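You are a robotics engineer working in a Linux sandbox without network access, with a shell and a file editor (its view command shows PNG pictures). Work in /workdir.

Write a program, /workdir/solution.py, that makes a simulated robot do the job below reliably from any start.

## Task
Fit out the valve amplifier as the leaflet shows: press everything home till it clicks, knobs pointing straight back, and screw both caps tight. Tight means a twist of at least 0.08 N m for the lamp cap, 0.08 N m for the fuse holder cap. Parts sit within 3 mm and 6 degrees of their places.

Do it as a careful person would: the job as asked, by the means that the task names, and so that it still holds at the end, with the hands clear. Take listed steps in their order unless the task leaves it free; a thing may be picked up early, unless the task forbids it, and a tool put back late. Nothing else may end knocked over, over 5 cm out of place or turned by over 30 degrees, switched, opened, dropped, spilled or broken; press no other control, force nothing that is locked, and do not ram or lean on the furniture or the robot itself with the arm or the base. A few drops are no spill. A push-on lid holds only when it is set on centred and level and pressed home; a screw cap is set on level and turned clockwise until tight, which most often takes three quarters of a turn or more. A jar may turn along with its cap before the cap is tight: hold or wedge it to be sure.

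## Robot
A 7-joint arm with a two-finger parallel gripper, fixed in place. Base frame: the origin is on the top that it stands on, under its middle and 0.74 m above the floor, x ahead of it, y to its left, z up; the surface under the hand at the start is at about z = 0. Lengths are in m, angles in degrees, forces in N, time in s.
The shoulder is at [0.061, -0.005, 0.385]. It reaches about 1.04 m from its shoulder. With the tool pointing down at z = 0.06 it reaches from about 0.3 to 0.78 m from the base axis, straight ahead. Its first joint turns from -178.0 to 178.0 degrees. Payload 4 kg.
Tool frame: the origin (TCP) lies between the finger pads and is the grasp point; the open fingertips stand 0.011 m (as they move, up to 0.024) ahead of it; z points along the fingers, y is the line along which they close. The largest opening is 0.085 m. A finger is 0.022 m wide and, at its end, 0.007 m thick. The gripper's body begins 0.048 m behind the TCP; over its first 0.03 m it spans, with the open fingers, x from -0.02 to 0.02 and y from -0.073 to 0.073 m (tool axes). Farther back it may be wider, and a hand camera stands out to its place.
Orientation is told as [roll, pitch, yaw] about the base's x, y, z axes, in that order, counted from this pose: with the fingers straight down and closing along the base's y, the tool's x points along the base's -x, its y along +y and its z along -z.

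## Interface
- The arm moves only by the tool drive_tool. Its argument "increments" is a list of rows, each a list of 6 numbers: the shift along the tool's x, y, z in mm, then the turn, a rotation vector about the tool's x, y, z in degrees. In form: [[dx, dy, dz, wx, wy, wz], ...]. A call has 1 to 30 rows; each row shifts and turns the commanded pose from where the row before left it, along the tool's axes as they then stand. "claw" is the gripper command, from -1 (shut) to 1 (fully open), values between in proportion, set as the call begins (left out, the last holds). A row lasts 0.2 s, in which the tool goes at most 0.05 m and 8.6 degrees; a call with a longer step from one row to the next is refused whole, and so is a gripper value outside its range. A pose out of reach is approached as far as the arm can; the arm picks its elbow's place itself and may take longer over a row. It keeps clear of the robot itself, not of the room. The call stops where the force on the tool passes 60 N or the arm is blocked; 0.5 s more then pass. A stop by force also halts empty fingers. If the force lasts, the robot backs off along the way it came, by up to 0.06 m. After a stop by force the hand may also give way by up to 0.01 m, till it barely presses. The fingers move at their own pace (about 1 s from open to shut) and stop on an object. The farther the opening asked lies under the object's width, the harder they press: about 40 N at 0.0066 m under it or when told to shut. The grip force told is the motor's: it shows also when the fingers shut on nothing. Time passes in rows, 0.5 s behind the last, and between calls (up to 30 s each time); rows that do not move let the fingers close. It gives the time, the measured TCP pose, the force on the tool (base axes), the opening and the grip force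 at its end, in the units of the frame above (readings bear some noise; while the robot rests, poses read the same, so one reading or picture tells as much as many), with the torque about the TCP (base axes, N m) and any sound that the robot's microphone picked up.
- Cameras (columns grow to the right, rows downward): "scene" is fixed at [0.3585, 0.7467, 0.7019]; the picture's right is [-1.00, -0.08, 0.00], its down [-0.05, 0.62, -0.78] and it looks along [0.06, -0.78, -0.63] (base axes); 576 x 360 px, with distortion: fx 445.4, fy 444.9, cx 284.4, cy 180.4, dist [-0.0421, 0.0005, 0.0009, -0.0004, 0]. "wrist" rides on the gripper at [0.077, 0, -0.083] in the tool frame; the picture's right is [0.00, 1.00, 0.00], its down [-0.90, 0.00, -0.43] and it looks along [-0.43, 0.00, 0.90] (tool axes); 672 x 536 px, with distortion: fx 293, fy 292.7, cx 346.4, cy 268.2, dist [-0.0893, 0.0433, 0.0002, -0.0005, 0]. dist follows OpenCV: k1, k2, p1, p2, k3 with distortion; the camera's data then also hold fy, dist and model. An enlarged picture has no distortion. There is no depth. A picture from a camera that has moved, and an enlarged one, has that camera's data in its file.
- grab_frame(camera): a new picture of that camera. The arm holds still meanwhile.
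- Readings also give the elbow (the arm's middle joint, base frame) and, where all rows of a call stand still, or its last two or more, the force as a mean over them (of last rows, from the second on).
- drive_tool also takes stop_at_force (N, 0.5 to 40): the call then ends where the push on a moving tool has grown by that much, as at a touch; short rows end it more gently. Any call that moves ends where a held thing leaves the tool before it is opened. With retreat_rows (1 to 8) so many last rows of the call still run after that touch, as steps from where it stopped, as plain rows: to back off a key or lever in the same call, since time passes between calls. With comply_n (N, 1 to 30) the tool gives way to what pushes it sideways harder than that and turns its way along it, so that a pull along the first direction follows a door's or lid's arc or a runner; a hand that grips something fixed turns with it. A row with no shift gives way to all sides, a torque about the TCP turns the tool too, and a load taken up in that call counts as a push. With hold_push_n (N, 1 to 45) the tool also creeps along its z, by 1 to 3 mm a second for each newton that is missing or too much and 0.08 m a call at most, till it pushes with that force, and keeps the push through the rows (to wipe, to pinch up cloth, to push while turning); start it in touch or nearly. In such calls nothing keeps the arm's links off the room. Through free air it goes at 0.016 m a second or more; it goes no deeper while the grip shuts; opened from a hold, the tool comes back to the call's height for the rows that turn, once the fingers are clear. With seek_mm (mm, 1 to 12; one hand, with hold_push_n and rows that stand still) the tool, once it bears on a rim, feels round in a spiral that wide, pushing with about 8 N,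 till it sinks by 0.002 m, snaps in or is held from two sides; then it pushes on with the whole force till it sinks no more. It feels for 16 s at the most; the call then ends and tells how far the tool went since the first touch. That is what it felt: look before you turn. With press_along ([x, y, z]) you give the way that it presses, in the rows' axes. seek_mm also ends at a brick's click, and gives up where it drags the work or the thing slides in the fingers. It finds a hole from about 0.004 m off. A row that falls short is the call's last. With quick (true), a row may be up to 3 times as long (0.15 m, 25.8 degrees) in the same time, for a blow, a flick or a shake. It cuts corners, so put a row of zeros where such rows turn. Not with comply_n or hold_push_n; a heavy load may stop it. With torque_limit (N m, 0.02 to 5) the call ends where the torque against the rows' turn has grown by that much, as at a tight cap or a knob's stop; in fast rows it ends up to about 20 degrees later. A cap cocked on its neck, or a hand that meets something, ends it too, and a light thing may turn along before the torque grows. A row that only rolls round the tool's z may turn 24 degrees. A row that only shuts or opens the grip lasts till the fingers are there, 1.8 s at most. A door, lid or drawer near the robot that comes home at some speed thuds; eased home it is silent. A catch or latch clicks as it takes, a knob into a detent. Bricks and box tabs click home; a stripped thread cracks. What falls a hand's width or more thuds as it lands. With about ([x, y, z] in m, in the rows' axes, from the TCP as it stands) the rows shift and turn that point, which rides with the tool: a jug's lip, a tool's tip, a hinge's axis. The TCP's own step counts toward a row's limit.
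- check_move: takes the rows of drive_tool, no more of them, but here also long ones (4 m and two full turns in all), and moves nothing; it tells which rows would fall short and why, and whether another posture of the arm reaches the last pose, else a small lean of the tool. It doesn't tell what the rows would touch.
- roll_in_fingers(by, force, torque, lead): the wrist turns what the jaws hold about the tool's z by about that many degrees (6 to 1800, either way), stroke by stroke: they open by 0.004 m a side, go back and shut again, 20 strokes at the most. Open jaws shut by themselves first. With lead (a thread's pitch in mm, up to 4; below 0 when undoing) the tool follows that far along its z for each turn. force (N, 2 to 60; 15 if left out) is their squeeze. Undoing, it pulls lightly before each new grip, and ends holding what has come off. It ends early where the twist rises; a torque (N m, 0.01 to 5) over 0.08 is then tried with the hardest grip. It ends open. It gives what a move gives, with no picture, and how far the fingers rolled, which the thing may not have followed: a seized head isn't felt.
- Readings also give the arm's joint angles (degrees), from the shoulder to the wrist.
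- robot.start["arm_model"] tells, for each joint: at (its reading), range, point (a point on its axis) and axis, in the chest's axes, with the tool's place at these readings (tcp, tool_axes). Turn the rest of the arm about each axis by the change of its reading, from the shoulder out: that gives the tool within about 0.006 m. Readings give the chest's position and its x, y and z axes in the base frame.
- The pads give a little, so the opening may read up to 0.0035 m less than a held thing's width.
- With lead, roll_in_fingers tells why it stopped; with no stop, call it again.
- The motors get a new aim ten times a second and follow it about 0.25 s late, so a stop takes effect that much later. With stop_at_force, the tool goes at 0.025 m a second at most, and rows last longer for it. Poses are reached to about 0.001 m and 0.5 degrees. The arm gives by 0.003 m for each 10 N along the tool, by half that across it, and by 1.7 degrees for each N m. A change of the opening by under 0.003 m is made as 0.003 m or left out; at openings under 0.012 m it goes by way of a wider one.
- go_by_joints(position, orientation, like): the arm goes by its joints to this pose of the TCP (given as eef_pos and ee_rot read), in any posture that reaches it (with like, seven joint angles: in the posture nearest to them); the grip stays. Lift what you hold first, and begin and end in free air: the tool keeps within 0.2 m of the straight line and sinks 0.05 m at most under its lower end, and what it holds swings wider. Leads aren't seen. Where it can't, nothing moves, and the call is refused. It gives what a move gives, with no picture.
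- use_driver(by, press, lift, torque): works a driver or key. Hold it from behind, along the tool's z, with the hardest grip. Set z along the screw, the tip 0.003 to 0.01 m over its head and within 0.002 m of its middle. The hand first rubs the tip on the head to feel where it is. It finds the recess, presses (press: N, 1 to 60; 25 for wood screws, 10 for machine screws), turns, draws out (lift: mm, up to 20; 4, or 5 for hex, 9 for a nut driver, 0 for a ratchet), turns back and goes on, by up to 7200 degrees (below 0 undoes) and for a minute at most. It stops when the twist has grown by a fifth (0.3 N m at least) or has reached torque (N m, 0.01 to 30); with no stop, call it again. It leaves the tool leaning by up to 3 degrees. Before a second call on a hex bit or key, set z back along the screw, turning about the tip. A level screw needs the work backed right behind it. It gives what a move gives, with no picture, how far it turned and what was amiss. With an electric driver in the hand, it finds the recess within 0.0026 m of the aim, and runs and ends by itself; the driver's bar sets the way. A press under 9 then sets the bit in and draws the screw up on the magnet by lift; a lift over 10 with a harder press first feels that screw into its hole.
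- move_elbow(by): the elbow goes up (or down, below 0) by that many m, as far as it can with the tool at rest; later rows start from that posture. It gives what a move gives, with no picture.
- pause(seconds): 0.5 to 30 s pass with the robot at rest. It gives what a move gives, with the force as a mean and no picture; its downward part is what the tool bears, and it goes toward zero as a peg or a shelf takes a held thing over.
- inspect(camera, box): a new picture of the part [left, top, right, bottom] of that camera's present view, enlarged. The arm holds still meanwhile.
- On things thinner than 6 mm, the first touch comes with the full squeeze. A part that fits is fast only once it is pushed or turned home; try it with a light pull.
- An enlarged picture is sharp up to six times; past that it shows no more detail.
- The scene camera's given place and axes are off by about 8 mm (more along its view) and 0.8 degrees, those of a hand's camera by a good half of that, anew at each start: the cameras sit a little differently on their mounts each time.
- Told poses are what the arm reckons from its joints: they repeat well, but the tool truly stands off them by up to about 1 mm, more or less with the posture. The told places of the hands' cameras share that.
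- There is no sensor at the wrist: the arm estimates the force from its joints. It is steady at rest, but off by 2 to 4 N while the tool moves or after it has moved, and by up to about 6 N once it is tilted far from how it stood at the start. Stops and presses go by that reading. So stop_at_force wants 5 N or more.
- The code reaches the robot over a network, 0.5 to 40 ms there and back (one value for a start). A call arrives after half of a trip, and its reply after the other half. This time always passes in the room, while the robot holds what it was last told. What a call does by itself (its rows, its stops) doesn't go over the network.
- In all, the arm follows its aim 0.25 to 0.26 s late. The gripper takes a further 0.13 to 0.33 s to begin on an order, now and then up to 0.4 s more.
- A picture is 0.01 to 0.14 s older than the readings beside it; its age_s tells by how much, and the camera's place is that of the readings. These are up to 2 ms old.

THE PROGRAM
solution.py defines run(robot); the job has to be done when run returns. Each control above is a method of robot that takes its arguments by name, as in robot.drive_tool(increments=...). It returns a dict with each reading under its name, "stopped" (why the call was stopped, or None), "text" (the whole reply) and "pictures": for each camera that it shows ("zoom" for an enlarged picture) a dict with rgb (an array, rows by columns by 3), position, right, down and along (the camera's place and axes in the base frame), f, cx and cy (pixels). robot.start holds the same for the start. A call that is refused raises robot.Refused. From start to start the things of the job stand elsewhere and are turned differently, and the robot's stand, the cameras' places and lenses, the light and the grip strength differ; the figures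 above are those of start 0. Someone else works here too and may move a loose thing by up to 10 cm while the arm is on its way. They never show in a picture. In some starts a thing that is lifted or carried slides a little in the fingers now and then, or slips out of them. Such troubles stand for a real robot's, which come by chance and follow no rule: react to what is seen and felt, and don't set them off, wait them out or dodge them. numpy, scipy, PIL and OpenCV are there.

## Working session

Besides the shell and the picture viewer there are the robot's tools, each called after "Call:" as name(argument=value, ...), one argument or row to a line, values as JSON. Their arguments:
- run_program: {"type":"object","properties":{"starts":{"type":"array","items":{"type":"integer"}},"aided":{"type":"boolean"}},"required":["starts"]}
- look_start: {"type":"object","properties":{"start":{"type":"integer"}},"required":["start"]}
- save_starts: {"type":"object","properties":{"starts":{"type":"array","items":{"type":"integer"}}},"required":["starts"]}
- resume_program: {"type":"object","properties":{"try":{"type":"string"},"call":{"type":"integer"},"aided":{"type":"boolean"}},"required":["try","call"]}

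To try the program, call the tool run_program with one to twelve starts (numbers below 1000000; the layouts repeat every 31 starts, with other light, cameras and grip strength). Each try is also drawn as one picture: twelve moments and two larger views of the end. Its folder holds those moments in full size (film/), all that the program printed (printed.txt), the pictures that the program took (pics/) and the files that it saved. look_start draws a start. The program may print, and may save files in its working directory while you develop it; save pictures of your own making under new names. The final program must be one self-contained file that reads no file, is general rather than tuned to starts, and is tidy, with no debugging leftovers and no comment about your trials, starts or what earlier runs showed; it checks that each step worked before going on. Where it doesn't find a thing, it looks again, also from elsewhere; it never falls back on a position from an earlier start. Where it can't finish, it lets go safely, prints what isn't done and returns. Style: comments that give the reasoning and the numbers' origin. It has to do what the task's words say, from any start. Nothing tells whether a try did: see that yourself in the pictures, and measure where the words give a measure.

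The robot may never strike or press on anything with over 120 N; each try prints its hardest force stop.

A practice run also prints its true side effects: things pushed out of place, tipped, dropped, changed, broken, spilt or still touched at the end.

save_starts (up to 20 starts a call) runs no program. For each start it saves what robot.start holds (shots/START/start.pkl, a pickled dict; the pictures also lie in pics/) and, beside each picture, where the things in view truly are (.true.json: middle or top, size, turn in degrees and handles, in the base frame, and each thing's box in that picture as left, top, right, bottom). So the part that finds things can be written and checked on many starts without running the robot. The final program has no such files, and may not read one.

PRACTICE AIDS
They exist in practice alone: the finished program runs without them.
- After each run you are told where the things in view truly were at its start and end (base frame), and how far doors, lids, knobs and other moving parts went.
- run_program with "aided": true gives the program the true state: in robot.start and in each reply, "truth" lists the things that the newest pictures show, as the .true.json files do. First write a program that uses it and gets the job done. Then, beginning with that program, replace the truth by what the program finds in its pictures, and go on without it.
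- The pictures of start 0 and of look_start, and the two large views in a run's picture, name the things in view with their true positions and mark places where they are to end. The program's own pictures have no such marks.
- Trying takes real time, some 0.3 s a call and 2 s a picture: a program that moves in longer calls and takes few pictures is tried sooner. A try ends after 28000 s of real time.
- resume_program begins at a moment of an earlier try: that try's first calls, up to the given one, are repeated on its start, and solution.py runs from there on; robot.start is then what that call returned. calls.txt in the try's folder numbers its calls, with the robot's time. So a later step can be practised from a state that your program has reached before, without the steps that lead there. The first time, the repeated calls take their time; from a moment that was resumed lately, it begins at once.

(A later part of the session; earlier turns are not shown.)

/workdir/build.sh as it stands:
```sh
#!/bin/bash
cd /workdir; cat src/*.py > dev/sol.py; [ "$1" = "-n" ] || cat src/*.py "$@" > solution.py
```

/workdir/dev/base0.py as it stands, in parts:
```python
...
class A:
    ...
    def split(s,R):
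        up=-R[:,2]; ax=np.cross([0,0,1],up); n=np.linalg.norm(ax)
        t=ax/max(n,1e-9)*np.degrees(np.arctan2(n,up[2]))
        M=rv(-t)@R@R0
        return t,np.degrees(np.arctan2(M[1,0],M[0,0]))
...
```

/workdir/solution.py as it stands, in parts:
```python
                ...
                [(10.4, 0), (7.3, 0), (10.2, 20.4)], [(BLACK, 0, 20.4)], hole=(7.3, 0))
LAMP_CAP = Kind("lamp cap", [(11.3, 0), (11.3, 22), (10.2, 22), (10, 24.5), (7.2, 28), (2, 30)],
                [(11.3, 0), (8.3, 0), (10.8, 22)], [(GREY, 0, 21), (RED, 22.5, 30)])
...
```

Call:
run_program(
  starts=[210,212,213,209],
  aided=true,
)

```text
start 210: the program ran to its end; ended at 721 s after 465 calls; force stops 0; side effects: none; picture: runs/046_start210/film.png
truly, at the start (base frame, m): amplifier chassis middle [0.289, 0.226, 0.057], turned -89.0 degrees; preamp valve middle [0.242, 0.587, 0.041], turned -93.0 degrees; valve shield middle [0.348, -0.05, 0.039], turned -90.0 degrees; preamp valve middle [0.239, 0.527, 0.041], turned -93.0 degrees; valve shield middle [0.357, -0.094, 0.022], turned 156.0 degrees; preamp valve middle [0.188, 0.489, 0.011], turned 61.0 degrees; valve shield middle [0.493, -0.102, 0.014], turned 23.0 degrees; power valve middle [0.304, 0.584, 0.05], turned -93.0 degrees; power valve middle [0.301, 0.524, 0.05], turned -93.0 degrees; rectifier valve middle [0.298, 0.464, 0.055], turned -93.0 degrees; amplifier knob middle [0.298, -0.047, 0.017], turned -70.0 degrees; amplifier knob middle [0.298, -0.109, 0.017], turned -125.0 degrees; amplifier knob middle [0.298, -0.171, 0.017], turned -40.0 degrees; amplifier knob middle [0.248, -0.076, 0.017], turned -47.0 degrees; amplifier knob middle [0.255, -0.121, 0.017], turned -60.0 degrees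; amplifier knob middle [0.255, -0.183, 0.017], turned -145.0 degrees
truly, at the end (base frame, m): amplifier chassis middle [0.289, 0.226, 0.057], turned -89.0 degrees; preamp valve middle [0.242, 0.587, 0.041], turned -93.0 degrees; valve shield middle [0.348, -0.05, 0.039], turned -90.0 degrees; preamp valve middle [0.239, 0.527, 0.041], turned -93.0 degrees; valve shield middle [0.357, -0.094, 0.022], turned 156.0 degrees; preamp valve middle [0.188, 0.489, 0.011], turned 61.0 degrees; valve shield middle [0.493, -0.102, 0.014], turned 23.0 degrees; power valve middle [0.304, 0.584, 0.05], turned -93.0 degrees; power valve middle [0.301, 0.524, 0.05], turned -93.0 degrees; rectifier valve middle [0.298, 0.464, 0.055], turned -93.0 degrees; amplifier knob middle [0.298, -0.047, 0.017], turned -70.0 degrees; amplifier knob middle [0.298, -0.109, 0.017], turned -125.0 degrees; amplifier knob middle [0.298, -0.171, 0.017], turned -40.0 degrees; amplifier knob middle [0.248, -0.076, 0.017], turned -47.0 degrees; amplifier knob middle [0.255, -0.121, 0.017], turned -60.0 degrees; amplifier knob middle [0.255, -0.183, 0.017], turned -145.0 degrees
done 4 t721 cpu50 calls 430 rss 604 0 troubles

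start 212: the program ran to its end; ended at 731 s after 463 calls; force stops 0; side effects: none; picture: runs/046_start212/film.png
truly, at the start (base frame, m): amplifier chassis middle [0.28, 0.21, 0.057], turned -90.0 degrees; preamp valve middle [0.168, 0.618, 0.01], turned 172.0 degrees; valve shield middle [0.348, -0.05, 0.039], turned -90.0 degrees; preamp valve middle [0.238, 0.522, 0.041], turned -90.0 degrees; valve shield middle [0.368, -0.107, 0.022], turned 86.0 degrees; preamp valve middle [0.196, 0.429, 0.01], turned -160.0 degrees; valve shield middle [0.341, -0.174, 0.022], turned -125.0 degrees; power valve middle [0.306, 0.632, 0.016], turned 31.0 degrees; power valve middle [0.3, 0.522, 0.05], turned -90.0 degrees; rectifier valve middle [0.35, 0.45, 0.015], turned -169.0 degrees; amplifier knob middle [0.298, -0.047, 0.017], turned -70.0 degrees; amplifier knob middle [0.298, -0.109, 0.017], turned -125.0 degrees; amplifier knob middle [0.298, -0.171, 0.017], turned -40.0 degrees; amplifier knob middle [0.255, -0.059, 0.017], turned -100.0 degrees; amplifier knob middle [0.255, -0.121, 0.017], turned -60.0 degrees; amplifier knob middle [0.255, -0.183, 0.017], turned -145.0 degrees
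truly, at the end (base frame, m): amplifier chassis middle [0.28, 0.21, 0.057], turned -90.0 degrees; preamp valve middle [0.168, 0.618, 0.01], turned 172.0 degrees; valve shield middle [0.348, -0.05, 0.039], turned -90.0 degrees; preamp valve middle [0.238, 0.522, 0.041], turned -90.0 degrees; valve shield middle [0.368, -0.107, 0.022], turned 86.0 degrees; preamp valve middle [0.196, 0.429, 0.01], turned -160.0 degrees; valve shield middle [0.341, -0.174, 0.022], turned -125.0 degrees; power valve middle [0.306, 0.632, 0.016], turned 31.0 degrees; power valve middle [0.3, 0.522, 0.05], turned -90.0 degrees; rectifier valve middle [0.35, 0.45, 0.015], turned -169.0 degrees; amplifier knob middle [0.298, -0.047, 0.017], turned -70.0 degrees; amplifier knob middle [0.298, -0.109, 0.017], turned -125.0 degrees; amplifier knob middle [0.297, -0.171, 0.017], turned -40.0 degrees; amplifier knob middle [0.255, -0.059, 0.017], turned -100.0 degrees; amplifier knob middle [0.255, -0.121, 0.017], turned -60.0 degrees; amplifier knob middle [0.255, -0.183, 0.017], turned -145.0 degrees
done 4 t731 cpu56 calls 430 rss 521 0 troubles

start 213: the program ran to its end; ended at 769 s after 490 calls; force stops 0; side effects: none; picture: runs/046_start213/film.png
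truly, at the start (base frame, m): amplifier chassis middle [0.417, 0.021, 0.057], turned -135.0 degrees; preamp valve middle [0.648, 0.37, 0.01], turned 99.0 degrees; valve shield middle [0.335, -0.265, 0.014], turned -121.0 degrees; preamp valve middle [0.696, 0.336, 0.01], turned 27.0 degrees; valve shield middle [0.247, -0.295, 0.02], turned -104.0 degrees; preamp valve middle [0.566, 0.229, 0.041], turned -135.0 degrees; valve shield middle [0.25, -0.383, 0.014], turned 139.0 degrees; power valve middle [0.694, 0.27, 0.05], turned -135.0 degrees; power valve middle [0.652, 0.228, 0.05], turned -135.0 degrees; rectifier valve middle [0.609, 0.185, 0.055], turned -135.0 degrees; amplifier knob middle [0.204, -0.217, 0.017], turned -170.0 degrees; amplifier knob middle [0.161, -0.261, 0.017], turned -85.0 degrees; amplifier knob middle [0.209, -0.151, 0.017], turned -145.0 degrees; amplifier knob middle [0.166, -0.195, 0.017], turned -105.0 degrees; amplifier knob middle [0.122, -0.239, 0.017], turned 170.0 degrees; pilot bulb middle [0.142, -0.293, 0.013], turned 129.0 degrees
truly, at the end (base frame, m): amplifier chassis middle [0.417, 0.021, 0.057], turned -135.0 degrees; preamp valve middle [0.648, 0.37, 0.01], turned 99.0 degrees; valve shield middle [0.335, -0.265, 0.014], turned -121.0 degrees; preamp valve middle [0.696, 0.336, 0.01], turned 27.0 degrees; valve shield middle [0.247, -0.295, 0.02], turned -104.0 degrees; preamp valve middle [0.566, 0.229, 0.041], turned -135.0 degrees; valve shield middle [0.25, -0.383, 0.014], turned 139.0 degrees; power valve middle [0.694, 0.27, 0.05], turned -135.0 degrees; power valve middle [0.652, 0.228, 0.05], turned -135.0 degrees; rectifier valve middle [0.609, 0.185, 0.055], turned -135.0 degrees; amplifier knob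 middle [0.265, -0.114, 0.01], turned 139.0 degrees; amplifier knob middle [0.204, -0.217, 0.017], turned -170.0 degrees; amplifier knob middle [0.161, -0.261, 0.017], turned -85.0 degrees; amplifier knob middle [0.209, -0.151, 0.017], turned -145.0 degrees; amplifier knob middle [0.166, -0.195, 0.017], turned -105.0 degrees; amplifier knob middle [0.122, -0.239, 0.017], turned 170.0 degrees
done 4 t769 cpu51 calls 463 rss 541 0 troubles

start 209: the program ran to its end; ended at 692 s after 473 calls; force stops 0; side effects: none; picture: runs/046_start209/film.png
truly, at the start (base frame, m): amplifier chassis middle [0.291, 0.119, 0.057], turned -90.0 degrees; mains fuse middle [0.208, -0.245, 0.024], turned -90.0 degrees; preamp valve middle [0.238, 0.492, 0.041], turned -91.0 degrees; valve shield middle [0.348, -0.15, 0.039], turned -90.0 degrees; preamp valve middle [0.188, 0.394, 0.011], turned 112.0 degrees; valve shield middle [0.348, -0.215, 0.039], turned -90.0 degrees; preamp valve middle [0.237, 0.372, 0.041], turned -91.0 degrees; valve shield middle [0.348, -0.28, 0.039], turned -90.0 degrees; power valve middle [0.3, 0.491, 0.05], turned -91.0 degrees; power valve middle [0.3, 0.431, 0.05], turned -91.0 degrees; rectifier valve middle [0.299, 0.371, 0.055], turned -91.0 degrees; amplifier knob middle [0.298, -0.147, 0.017], turned -70.0 degrees; amplifier knob middle [0.298, -0.209, 0.017], turned -125.0 degrees; amplifier knob middle [0.298, -0.271, 0.017], turned -40.0 degrees; amplifier knob middle [0.255, -0.159, 0.017], turned -100.0 degrees; amplifier knob middle [0.255, -0.221, 0.017], turned -60.0 degrees
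truly, at the end (base frame, m): amplifier chassis middle [0.291, 0.119, 0.057], turned -90.0 degrees; preamp valve middle [0.238, 0.492, 0.041], turned -91.0 degrees; valve shield middle [0.348, -0.15, 0.039], turned -90.0 degrees; preamp valve middle [0.188, 0.394, 0.011], turned 112.0 degrees; valve shield middle [0.348, -0.215, 0.039], turned -90.0 degrees; preamp valve middle [0.237, 0.372, 0.041], turned -91.0 degrees; valve shield middle [0.348, -0.28, 0.039], turned -90.0 degrees; power valve middle [0.3, 0.491, 0.05], turned -91.0 degrees; power valve middle [0.3, 0.431, 0.05], turned -91.0 degrees; rectifier valve middle [0.299, 0.371, 0.055], turned -91.0 degrees; amplifier knob middle [0.298, -0.147, 0.017], turned -70.0 degrees; amplifier knob middle [0.298, -0.209, 0.017], turned -125.0 degrees; amplifier knob middle [0.298, -0.271, 0.017], turned -40.0 degrees; amplifier knob middle [0.255, -0.159, 0.017], turned -100.0 degrees; amplifier knob middle [0.255, -0.221, 0.017], turned -60.0 degrees; amplifier knob middle [0.255, -0.283, 0.017], turned -145.0 degrees
done 4 t692 cpu43 calls 427 rss 457 0 troubles
```

```bash
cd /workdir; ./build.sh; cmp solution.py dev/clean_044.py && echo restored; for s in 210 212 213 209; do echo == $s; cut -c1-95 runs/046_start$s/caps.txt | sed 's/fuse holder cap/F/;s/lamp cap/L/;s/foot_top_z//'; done
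```

```text
restored
== 210
chassis -88.96242034827125
F job asked 840 dTz -0.05 (-161.0, 0.079, 0, {'': [0.069, 0.09]})
F job asked 945 dTz -0.02 (94.0, 0.079, 0, {'': [0.069, 0.09]})
F job asked 1050 dTz 0.23 (-12.0, 0.079, 0, {'': [0.068, 0.089]})
F job asked 1092 dTz 0.19 None
F job asked 1141 dTz 0.32 None
F job asked 1197 dTz 0.32 None
F job asked 1260 dTz 0.30 None
called tight True
F extra asked 1302 dTz -0.06 None
F extra asked 1351 dTz 0.33 None
F extra asked 1407 dTz 0.42 None
F extra asked 1470 dTz 0.22 None
L job asked 840 dTz -0.04 (-148.0, 0.074, 0, {'': [0.059, 0.089]})
L job asked 945 dTz -0.03 (107.0, 0.074, 0, {'': [0.059, 0.089]})
L job asked 1050 dTz -0.01 (1.0, 0.073, 0, {'': [0.058, 0.089]})
L job asked 1092 dTz 0.11 None
L job asked 1141 dTz 0.34 None
L job asked 1197 dTz 0.25 (-29.0, 0.073, 0, {'': [0.058, 0.089]})
L job asked 1260 dTz 0.13 (-29.0, 0.073, 0, {'': [0.058, 0.089]})
called tight True
L extra asked 1302 dTz 0.05 None
L extra asked 1351 dTz 0.41 None
L extra asked 1407 dTz 0.24 (-29.0, 0.073, 0, {'': [0.058, 0.089]})
L extra asked 1470 dTz 0.09 (-29.0, 0.073, 0, {'': [0.058, 0.089]})
== 212
chassis -90.04048347968829
F job asked 840 dTz 0.00 (-163.0, 0.079, 0, {'': [0.069, 0.09]})
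F job asked 945 dTz 0.01 (91.0, 0.079, 0, {'': [0.069, 0.09]})
F job asked 1050 dTz -0.01 (-11.0, 0.079, 0, {'': [0.068, 0.089]})
F job asked 1092 dTz 0.37 None
F job asked 1141 dTz 0.16 (-45.0, 0.079, 0, {'': [0.068, 0.089]})
F job asked 1197 dTz 0.40 (-45.0, 0.079, 0, {'': [0.068, 0.089]})
F job asked 1260 dTz -0.04 (-45.0, 0.079, 0, {'': [0.068, 0.089]})
called tight True
F extra asked 1302 dTz 0.34 None
F extra asked 1351 dTz 0.20 None
F extra asked 1407 dTz 0.08 None
F extra asked 1470 dTz 0.33 (-45.0, 0.079, 0, {'': [0.068, 0.089]})
L job asked 840 dTz -0.02 (-149.0, 0.074, 0, {'': [0.059, 0.089]})
L job asked 945 dTz 0.00 (107.0, 0.074, 0, {'': [0.059, 0.089]})
L job asked 1050 dTz 0.00 (1.0, 0.073, 0, {'': [0.058, 0.089]})
L job asked 1092 dTz 0.03 None
L job asked 1141 dTz 0.35 None
L job asked 1197 dTz 0.27 None
L job asked 1260 dTz 0.12 (-30.0, 0.073, 0, {'': [0.058, 0.089]})
called tight True
L extra asked 1302 dTz 0.10 None
L extra asked 1351 dTz 0.39 None
L extra asked 1407 dTz 0.26 None
L extra asked 1470 dTz 0.12 (-30.0, 0.073, 0, {'': [0.058, 0.089]})
== 213
chassis -135.0044923874614
F job asked 840 dTz 0.02 (134.0, 0.079, 0, {'': [0.069, 0.09]})
F job asked 945 dTz 0.03 (28.0, 0.079, 0, {'': [0.069, 0.09]})
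F job asked 1050 dTz 0.07 (-76.0, 0.079, 0, {'': [0.068, 0.089]})
F job asked 1092 dTz 0.11 None
F job asked 1141 dTz 0.57 (-104.0, 0.079, 0, {'': [0.068, 0.089]})
F job asked 1197 dTz 0.26 (-104.0, 0.079, 0, {'': [0.068, 0.089]})
F job asked 1260 dTz 0.24 None
called tight True
F extra asked 1302 dTz -0.04 None
F extra asked 1351 dTz 0.32 (-105.0, 0.079, 0, {'': [0.068, 0.089]})
F extra asked 1407 dTz 0.49 (-105.0, 0.079, 0, {'': [0.068, 0.089]})
F extra asked 1470 dTz 0.22 None
L job asked 840 dTz -0.07 (150.0, 0.074, 0, {'': [0.059, 0.089]})
L job asked 945 dTz 0.02 (45.0, 0.074, 0, {'': [0.059, 0.089]})
L job asked 1050 dTz -0.08 (-60.0, 0.073, 0, {'': [0.058, 0.089]})
L job asked 1092 dTz 0.27 (-90.0, 0.073, 0, {'': [0.058, 0.089]})
L job asked 1141 dTz 0.31 (-90.0, 0.073, 0, {'': [0.058, 0.089]})
L job asked 1197 dTz 0.12 (-90.0, 0.073, 0, {'': [0.058, 0.089]})
L job asked 1260 dTz 0.25 (-90.0, 0.073, 0, {'': [0.058, 0.089]})
called tight True
L extra asked 1302 dTz 0.23 (-90.0, 0.073, 0, {'': [0.058, 0.089]})
L extra asked 1351 dTz 0.07 (-90.0, 0.073, 0, {'': [0.058, 0.089]})
L extra asked 1407 dTz 0.02 (-90.0, 0.073, 0, {'': [0.058, 0.089]})
L extra asked 1470 dTz 0.43 (-90.0, 0.073, 0, {'': [0.058, 0.089]})
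== 209
chassis -89.57324358391537
F job asked 840 dTz 0.15 None
F job asked 945 dTz -0.02 None
F job asked 1050 dTz -0.06 None
F job asked 1092 dTz 0.37 None
F job asked 1141 dTz 0.23 None
F job asked 1197 dTz -0.03 None
F job asked 1260 dTz 0.32 None
called tight True
F extra asked 1302 dTz 0.28 None
F extra asked 1351 dTz 0.21 None
F extra asked 1407 dTz 0.15 None
F extra asked 1470 dTz 0.39 None
L job asked 810 dTz -0.08 None
L job asked 900 dTz -0.02 None
L job asked 990 dTz 0.05 None
L job asked 1050 dTz -0.02 None
L job asked 1092 dTz 0.01 None
L job asked 1141 dTz 0.33 None
L job asked 1197 dTz 0.29 None
L job asked 1260 dTz 0.26 None
called tight True
L extra asked 1302 dTz 0.07 None
L extra asked 1351 dTz 0.48 None
L extra asked 1407 dTz 0.20 None
L extra asked 1470 dTz 0.15 None
```

```bash
cd /workdir; cmp solution.py dev/clean_044.py && echo clean
```

```text
clean
```

Call:
run_program(
  starts=[214,215,216,217],
)

```text
start 214: the program ran to its end; ended at 1263 s after 820 calls; force stops 0; side effects: none; picture: runs/047_start214/film.png
truly, at the start (base frame, m): amplifier chassis middle [0.28, 0.21, 0.057], turned -90.0 degrees; preamp valve middle [0.238, 0.582, 0.041], turned -90.0 degrees; valve shield middle [0.369, -0.054, 0.022], turned 150.0 degrees; preamp valve middle [0.238, 0.522, 0.041], turned -90.0 degrees; valve shield middle [0.348, -0.115, 0.039], turned -90.0 degrees; preamp valve middle [0.226, 0.417, 0.011], turned 166.0 degrees; valve shield middle [0.348, -0.18, 0.039], turned -90.0 degrees; power valve middle [0.3, 0.582, 0.05], turned -90.0 degrees; power valve middle [0.3, 0.522, 0.05], turned -90.0 degrees; rectifier valve middle [0.3, 0.462, 0.055], turned -90.0 degrees; amplifier knob middle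 [0.298, -0.047, 0.017], turned -70.0 degrees; amplifier knob middle [0.298, -0.109, 0.017], turned -125.0 degrees; amplifier knob middle [0.298, -0.171, 0.017], turned -40.0 degrees; amplifier knob middle [0.255, -0.059, 0.017], turned -100.0 degrees; amplifier knob middle [0.255, -0.121, 0.017], turned -60.0 degrees; amplifier knob middle [0.255, -0.183, 0.017], turned -145.0 degrees
truly, at the end (base frame, m): amplifier chassis middle [0.28, 0.21, 0.057], turned -90.0 degrees; valve shield middle [0.278, 0.25, 0.083], turned -1.0 degrees; valve shield middle [0.278, 0.36, 0.083], turned 15.0 degrees; valve shield middle [0.278, 0.305, 0.083], turned -135.0 degrees; power valve middle [0.278, 0.123, 0.094], turned -105.0 degrees; power valve middle [0.278, 0.185, 0.094], turned -105.0 degrees; rectifier valve middle [0.278, 0.06, 0.099], turned -165.0 degrees; amplifier knob middle [0.212, 0.189, 0.064], turned -90.0 degrees; amplifier knob middle [0.212, 0.321, 0.064], turned -89.0 degrees; amplifier knob middle [0.212, 0.145, 0.064], turned -88.0 degrees; amplifier knob middle [0.212, 0.233, 0.064], turned -90.0 degrees; amplifier knob middle [0.212, 0.277, 0.064], turned -90.0 degrees; amplifier knob middle [0.212, 0.365, 0.064], turned -89.0 degrees; lamp cap middle [0.212, 0.095, 0.073], turned -45.0 degrees; fuse holder cap middle [0.212, 0.048, 0.079], turned -45.0 degrees; knob board middle [0.28, -0.115, 0.01], turned -90.0 degrees
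knob: the part slipped out of the fingers
shield: the shield has shifted

start 215: the program ran to its end; ended at 1064 s after 710 calls; force stops 0; side effects: none; picture: runs/047_start215/film.png
truly, at the start (base frame, m): amplifier chassis middle [0.28, 0.21, 0.057], turned -90.0 degrees; preamp valve middle [0.238, 0.582, 0.041], turned -90.0 degrees; valve shield middle [0.51, -0.083, 0.014], turned -8.0 degrees; preamp valve middle [0.238, 0.522, 0.041], turned -90.0 degrees; valve shield middle [0.384, -0.002, 0.014], turned 88.0 degrees; preamp valve middle [0.238, 0.462, 0.041], turned -90.0 degrees; valve shield middle [0.348, -0.18, 0.039], turned -90.0 degrees; power valve middle [0.3, 0.582, 0.05], turned -90.0 degrees; power valve middle [0.3, 0.522, 0.05], turned -90.0 degrees; rectifier valve middle [0.3, 0.462, 0.055], turned -90.0 degrees; amplifier knob middle [0.298, -0.047, 0.017], turned -70.0 degrees; amplifier knob middle [0.298, -0.109, 0.017], turned -125.0 degrees; amplifier knob middle [0.298, -0.171, 0.017], turned -40.0 degrees; amplifier knob middle [0.255, -0.059, 0.017], turned -100.0 degrees; amplifier knob middle [0.255, -0.121, 0.017], turned -60.0 degrees; amplifier knob middle [0.255, -0.183, 0.017], turned -145.0 degrees
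truly, at the end (base frame, m): amplifier chassis middle [0.28, 0.21, 0.057], turned -90.0 degrees; valve shield middle [0.278, 0.25, 0.083], turned 108.0 degrees; valve shield middle [0.278, 0.305, 0.083], turned 110.0 degrees; valve shield middle [0.278, 0.36, 0.083], turned 45.0 degrees; power valve middle [0.278, 0.185, 0.094], turned -120.0 degrees; power valve middle [0.278, 0.123, 0.094], turned -105.0 degrees; rectifier valve middle [0.278, 0.06, 0.099], turned -165.0 degrees; amplifier knob middle [0.212, 0.145, 0.064], turned -90.0 degrees; amplifier knob middle [0.212, 0.365, 0.064], turned -90.0 degrees; amplifier knob middle [0.212, 0.277, 0.064], turned -90.0 degrees; amplifier knob middle [0.212, 0.189, 0.064], turned -90.0 degrees; amplifier knob middle [0.212, 0.321, 0.064], turned -89.0 degrees; amplifier knob middle [0.212, 0.233, 0.064], turned -89.0 degrees; lamp cap middle [0.212, 0.095, 0.073], turned -45.0 degrees; fuse holder cap middle [0.212, 0.048, 0.079], turned -45.0 degrees; knob board middle [0.28, -0.115, 0.01], turned -90.0 degrees

start 216: the program ran to its end; ended at 1266 s after 823 calls; force stops 0; side effects: none; picture: runs/047_start216/film.png
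truly, at the start (base frame, m): amplifier chassis middle [0.408, 0.011, 0.057], turned -133.0 degrees; mains fuse middle [0.115, -0.179, 0.024], turned -135.0 degrees; preamp valve middle [0.65, 0.314, 0.041], turned -135.0 degrees; valve shield middle [0.281, -0.211, 0.039], turned -135.0 degrees; preamp valve middle [0.651, 0.369, 0.01], turned 61.0 degrees; valve shield middle [0.236, -0.257, 0.039], turned -135.0 degrees; preamp valve middle [0.54, 0.269, 0.01], turned 141.0 degrees; valve shield middle [0.184, -0.331, 0.022], turned -3.0 degrees; power valve middle [0.694, 0.27, 0.05], turned -135.0 degrees; power valve middle [0.652, 0.228, 0.05], turned -135.0 degrees; rectifier valve middle [0.609, 0.185, 0.055], turned -135.0 degrees; amplifier knob middle [0.248, -0.173, 0.017], turned -115.0 degrees; amplifier knob middle [0.204, -0.217, 0.017], turned -170.0 degrees; amplifier knob middle [0.161, -0.261, 0.017], turned -85.0 degrees; amplifier knob middle [0.209, -0.151, 0.017], turned -145.0 degrees; amplifier knob middle [0.166, -0.195, 0.017], turned -105.0 degrees
truly, at the end (base frame, m): amplifier chassis middle [0.408, 0.011, 0.057], turned -133.0 degrees; valve shield middle [0.472, 0.082, 0.083], turned -88.0 degrees; valve shield middle [0.509, 0.122, 0.083], turned -73.0 degrees; valve shield middle [0.434, 0.041, 0.083], turned -58.0 degrees; power valve middle [0.347, -0.052, 0.094], turned -133.0 degrees; power valve middle [0.39, -0.006, 0.094], turned -43.0 degrees; rectifier valve middle [0.305, -0.098, 0.099], turned -148.0 degrees; amplifier knob middle [0.314, 0.01, 0.064], turned -132.0 degrees; amplifier knob middle [0.344, 0.042, 0.064], turned -133.0 degrees; amplifier knob middle [0.404, 0.106, 0.064], turned -133.0 degrees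; amplifier knob middle [0.374, 0.074, 0.064], turned -134.0 degrees; amplifier knob middle [0.435, 0.138, 0.064], turned -133.0 degrees; amplifier knob middle [0.465, 0.17, 0.064], turned -132.0 degrees; lamp cap middle [0.28, -0.027, 0.073], turned -5.0 degrees; fuse holder cap middle [0.248, -0.061, 0.079], turned -118.0 degrees; knob board middle [0.187, -0.209, 0.01], turned -135.0 degrees
bulb: the bulb is not where it should be

start 217: the program ran to its end; ended at 1331 s after 857 calls; force stops 0; side effects: none; picture: runs/047_start217/film.png
truly, at the start (base frame, m): amplifier chassis middle [0.356, -0.034, 0.057], turned -135.0 degrees; preamp valve middle [0.588, 0.245, 0.041], turned -136.0 degrees; valve shield middle [0.211, -0.281, 0.039], turned -135.0 degrees; preamp valve middle [0.543, 0.267, 0.011], turned -145.0 degrees; valve shield middle [0.162, -0.332, 0.022], turned 73.0 degrees; preamp valve middle [0.502, 0.161, 0.041], turned -136.0 degrees; valve shield middle [0.125, -0.384, 0.022], turned -146.0 degrees; power valve middle [0.631, 0.201, 0.05], turned -136.0 degrees; power valve middle [0.588, 0.159, 0.05], turned -136.0 degrees; rectifier valve middle [0.545, 0.117, 0.055], turned -136.0 degrees; amplifier knob middle [0.178, -0.244, 0.017], turned -115.0 degrees; amplifier knob middle [0.134, -0.288, 0.017], turned -170.0 degrees; amplifier knob middle [0.09, -0.332, 0.017], turned -85.0 degrees; amplifier knob middle [0.139, -0.222, 0.017], turned -145.0 degrees; amplifier knob middle [0.095, -0.266, 0.017], turned -105.0 degrees; amplifier knob middle [0.051, -0.31, 0.017], turned 170.0 degrees
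truly, at the end (base frame, m): amplifier chassis middle [0.356, -0.034, 0.057], turned -135.0 degrees; valve shield middle [0.461, 0.073, 0.083], turned -180.0 degrees; valve shield middle [0.422, 0.034, 0.083], turned -45.0 degrees; valve shield middle [0.383, -0.005, 0.083], turned 106.0 degrees; power valve middle [0.292, -0.094, 0.094], turned -150.0 degrees; power valve middle [0.336, -0.051, 0.094], turned -165.0 degrees; rectifier valve middle [0.248, -0.138, 0.099], turned 150.0 degrees; amplifier knob middle [0.262, -0.032, 0.064], turned -135.0 degrees; amplifier knob middle [0.355, 0.061, 0.064], turned -135.0 degrees; amplifier knob middle [0.417, 0.123, 0.064], turned -136.0 degrees; amplifier knob middle [0.293, -0.001, 0.064], turned -136.0 degrees; amplifier knob middle [0.386, 0.092, 0.064], turned -137.0 degrees; amplifier knob middle [0.324, 0.03, 0.064], turned -137.0 degrees; lamp cap middle [0.226, -0.067, 0.073], turned -90.0 degrees; fuse holder cap middle [0.193, -0.101, 0.079], turned -75.0 degrees; knob board middle [0.117, -0.279, 0.01], turned -135.0 degrees
bulb: the bulb is not where it should be
```

```bash
cd /workdir; cmp solution.py dev/clean_044.py && cmp solution.py runs/047_start217/solution.py && echo final-is-tested; python3 - <<'E'
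from PIL import Image, ImageDraw
import glob
W=Image.new('RGB',(1600,500))
for i,s in enumerate(range(214,218)):
    f=sorted(glob.glob(f'runs/047_start{s}/film/*.png'))[-1]
    im=Image.open(f).convert('RGB'); w,h=im.size
    im=im.crop((int(w*.22),0,int(w*.72),h)).resize((400,500),Image.LANCZOS)
    ImageDraw.Draw(im).text((4,4),str(s),fill=(255,255,0)); W.paste(im,(400*i,0))
    L=[l.split() for l in open(f'runs/047_start{s}/calls.txt')]; runs=[];a=None
    for l in L:
        if l[3]=='drive_tool':
            if a is None: a=int(l[0])
            b=int(l[0])
        else:
            if a is not None and b-a>30: runs.append((a,b,b-a+1))
            a=None
    print(s,runs)
W.save('view/ends047.png')
E
for d in runs/044_* runs/045_* runs/047_*; do echo "$d: $(tr '\n' '|' < $d/printed.txt)"; done
```

```text
final-is-tested
214 [(398, 485, 88), (506, 584, 79)]
215 [(287, 366, 80), (387, 467, 81)]
216 [(382, 453, 72), (474, 552, 79)]
217 [(423, 498, 76), (520, 601, 82)]
runs/044_start198: shield: the shield has shifted|
runs/044_start199: 
runs/044_start200: shield: the part slipped out of the fingers|shield: the shield is not where it should be|
runs/044_start201: 
runs/044_start202: shield: the shield has shifted|
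runs/044_start203: 
runs/044_start204: bulb: the bulb is not where it should be|
runs/044_start205: 
runs/045_start206: preamp valve: the preamp valve has shifted|
runs/045_start207: bulb: the fingers met something|preamp valve: the preamp valve is not where it should be|shield: the shield has shifted|
runs/045_start208: bulb: the fingers did not get hold of the bulb|
runs/045_start209: 
runs/045_start210: 
runs/045_start211: bulb: the bulb cannot be put there as it is held|
runs/045_start212: preamp valve: the preamp valve is not where it should be|
runs/045_start213: 
runs/047_start214: knob: the part slipped out of the fingers|shield: the shield has shifted|
runs/047_start215: 
runs/047_start216: bulb: the bulb is not where it should be|
runs/047_start217: bulb: the bulb is not where it should be|
```

View /workdir/view/ends047.png

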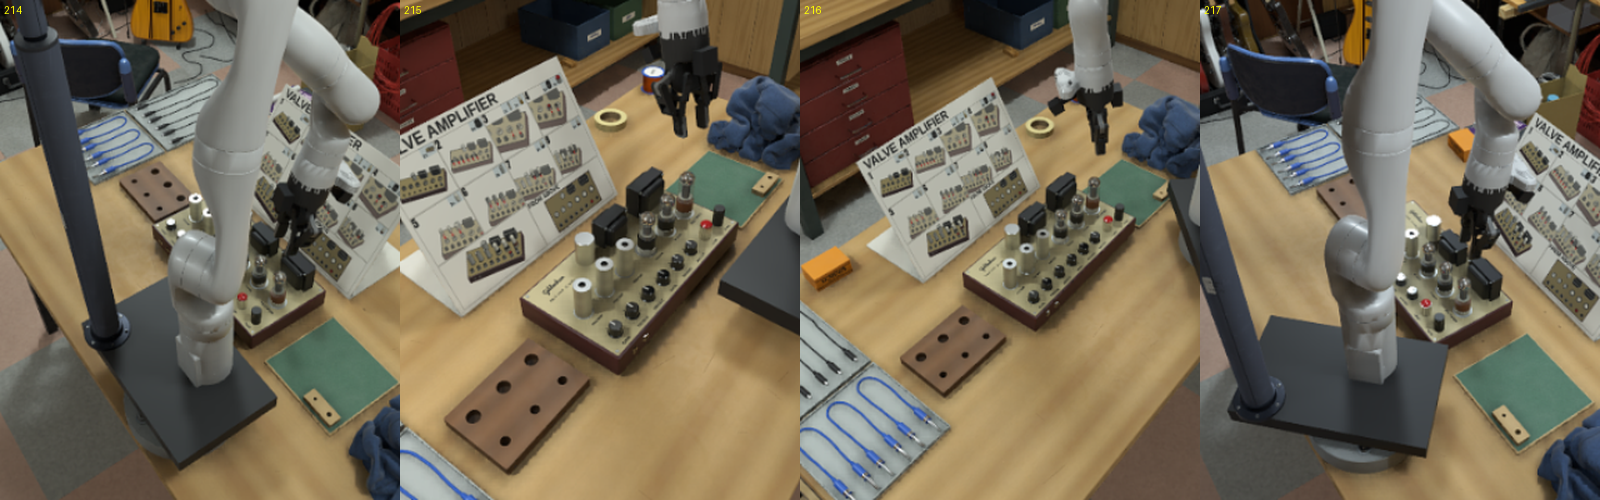

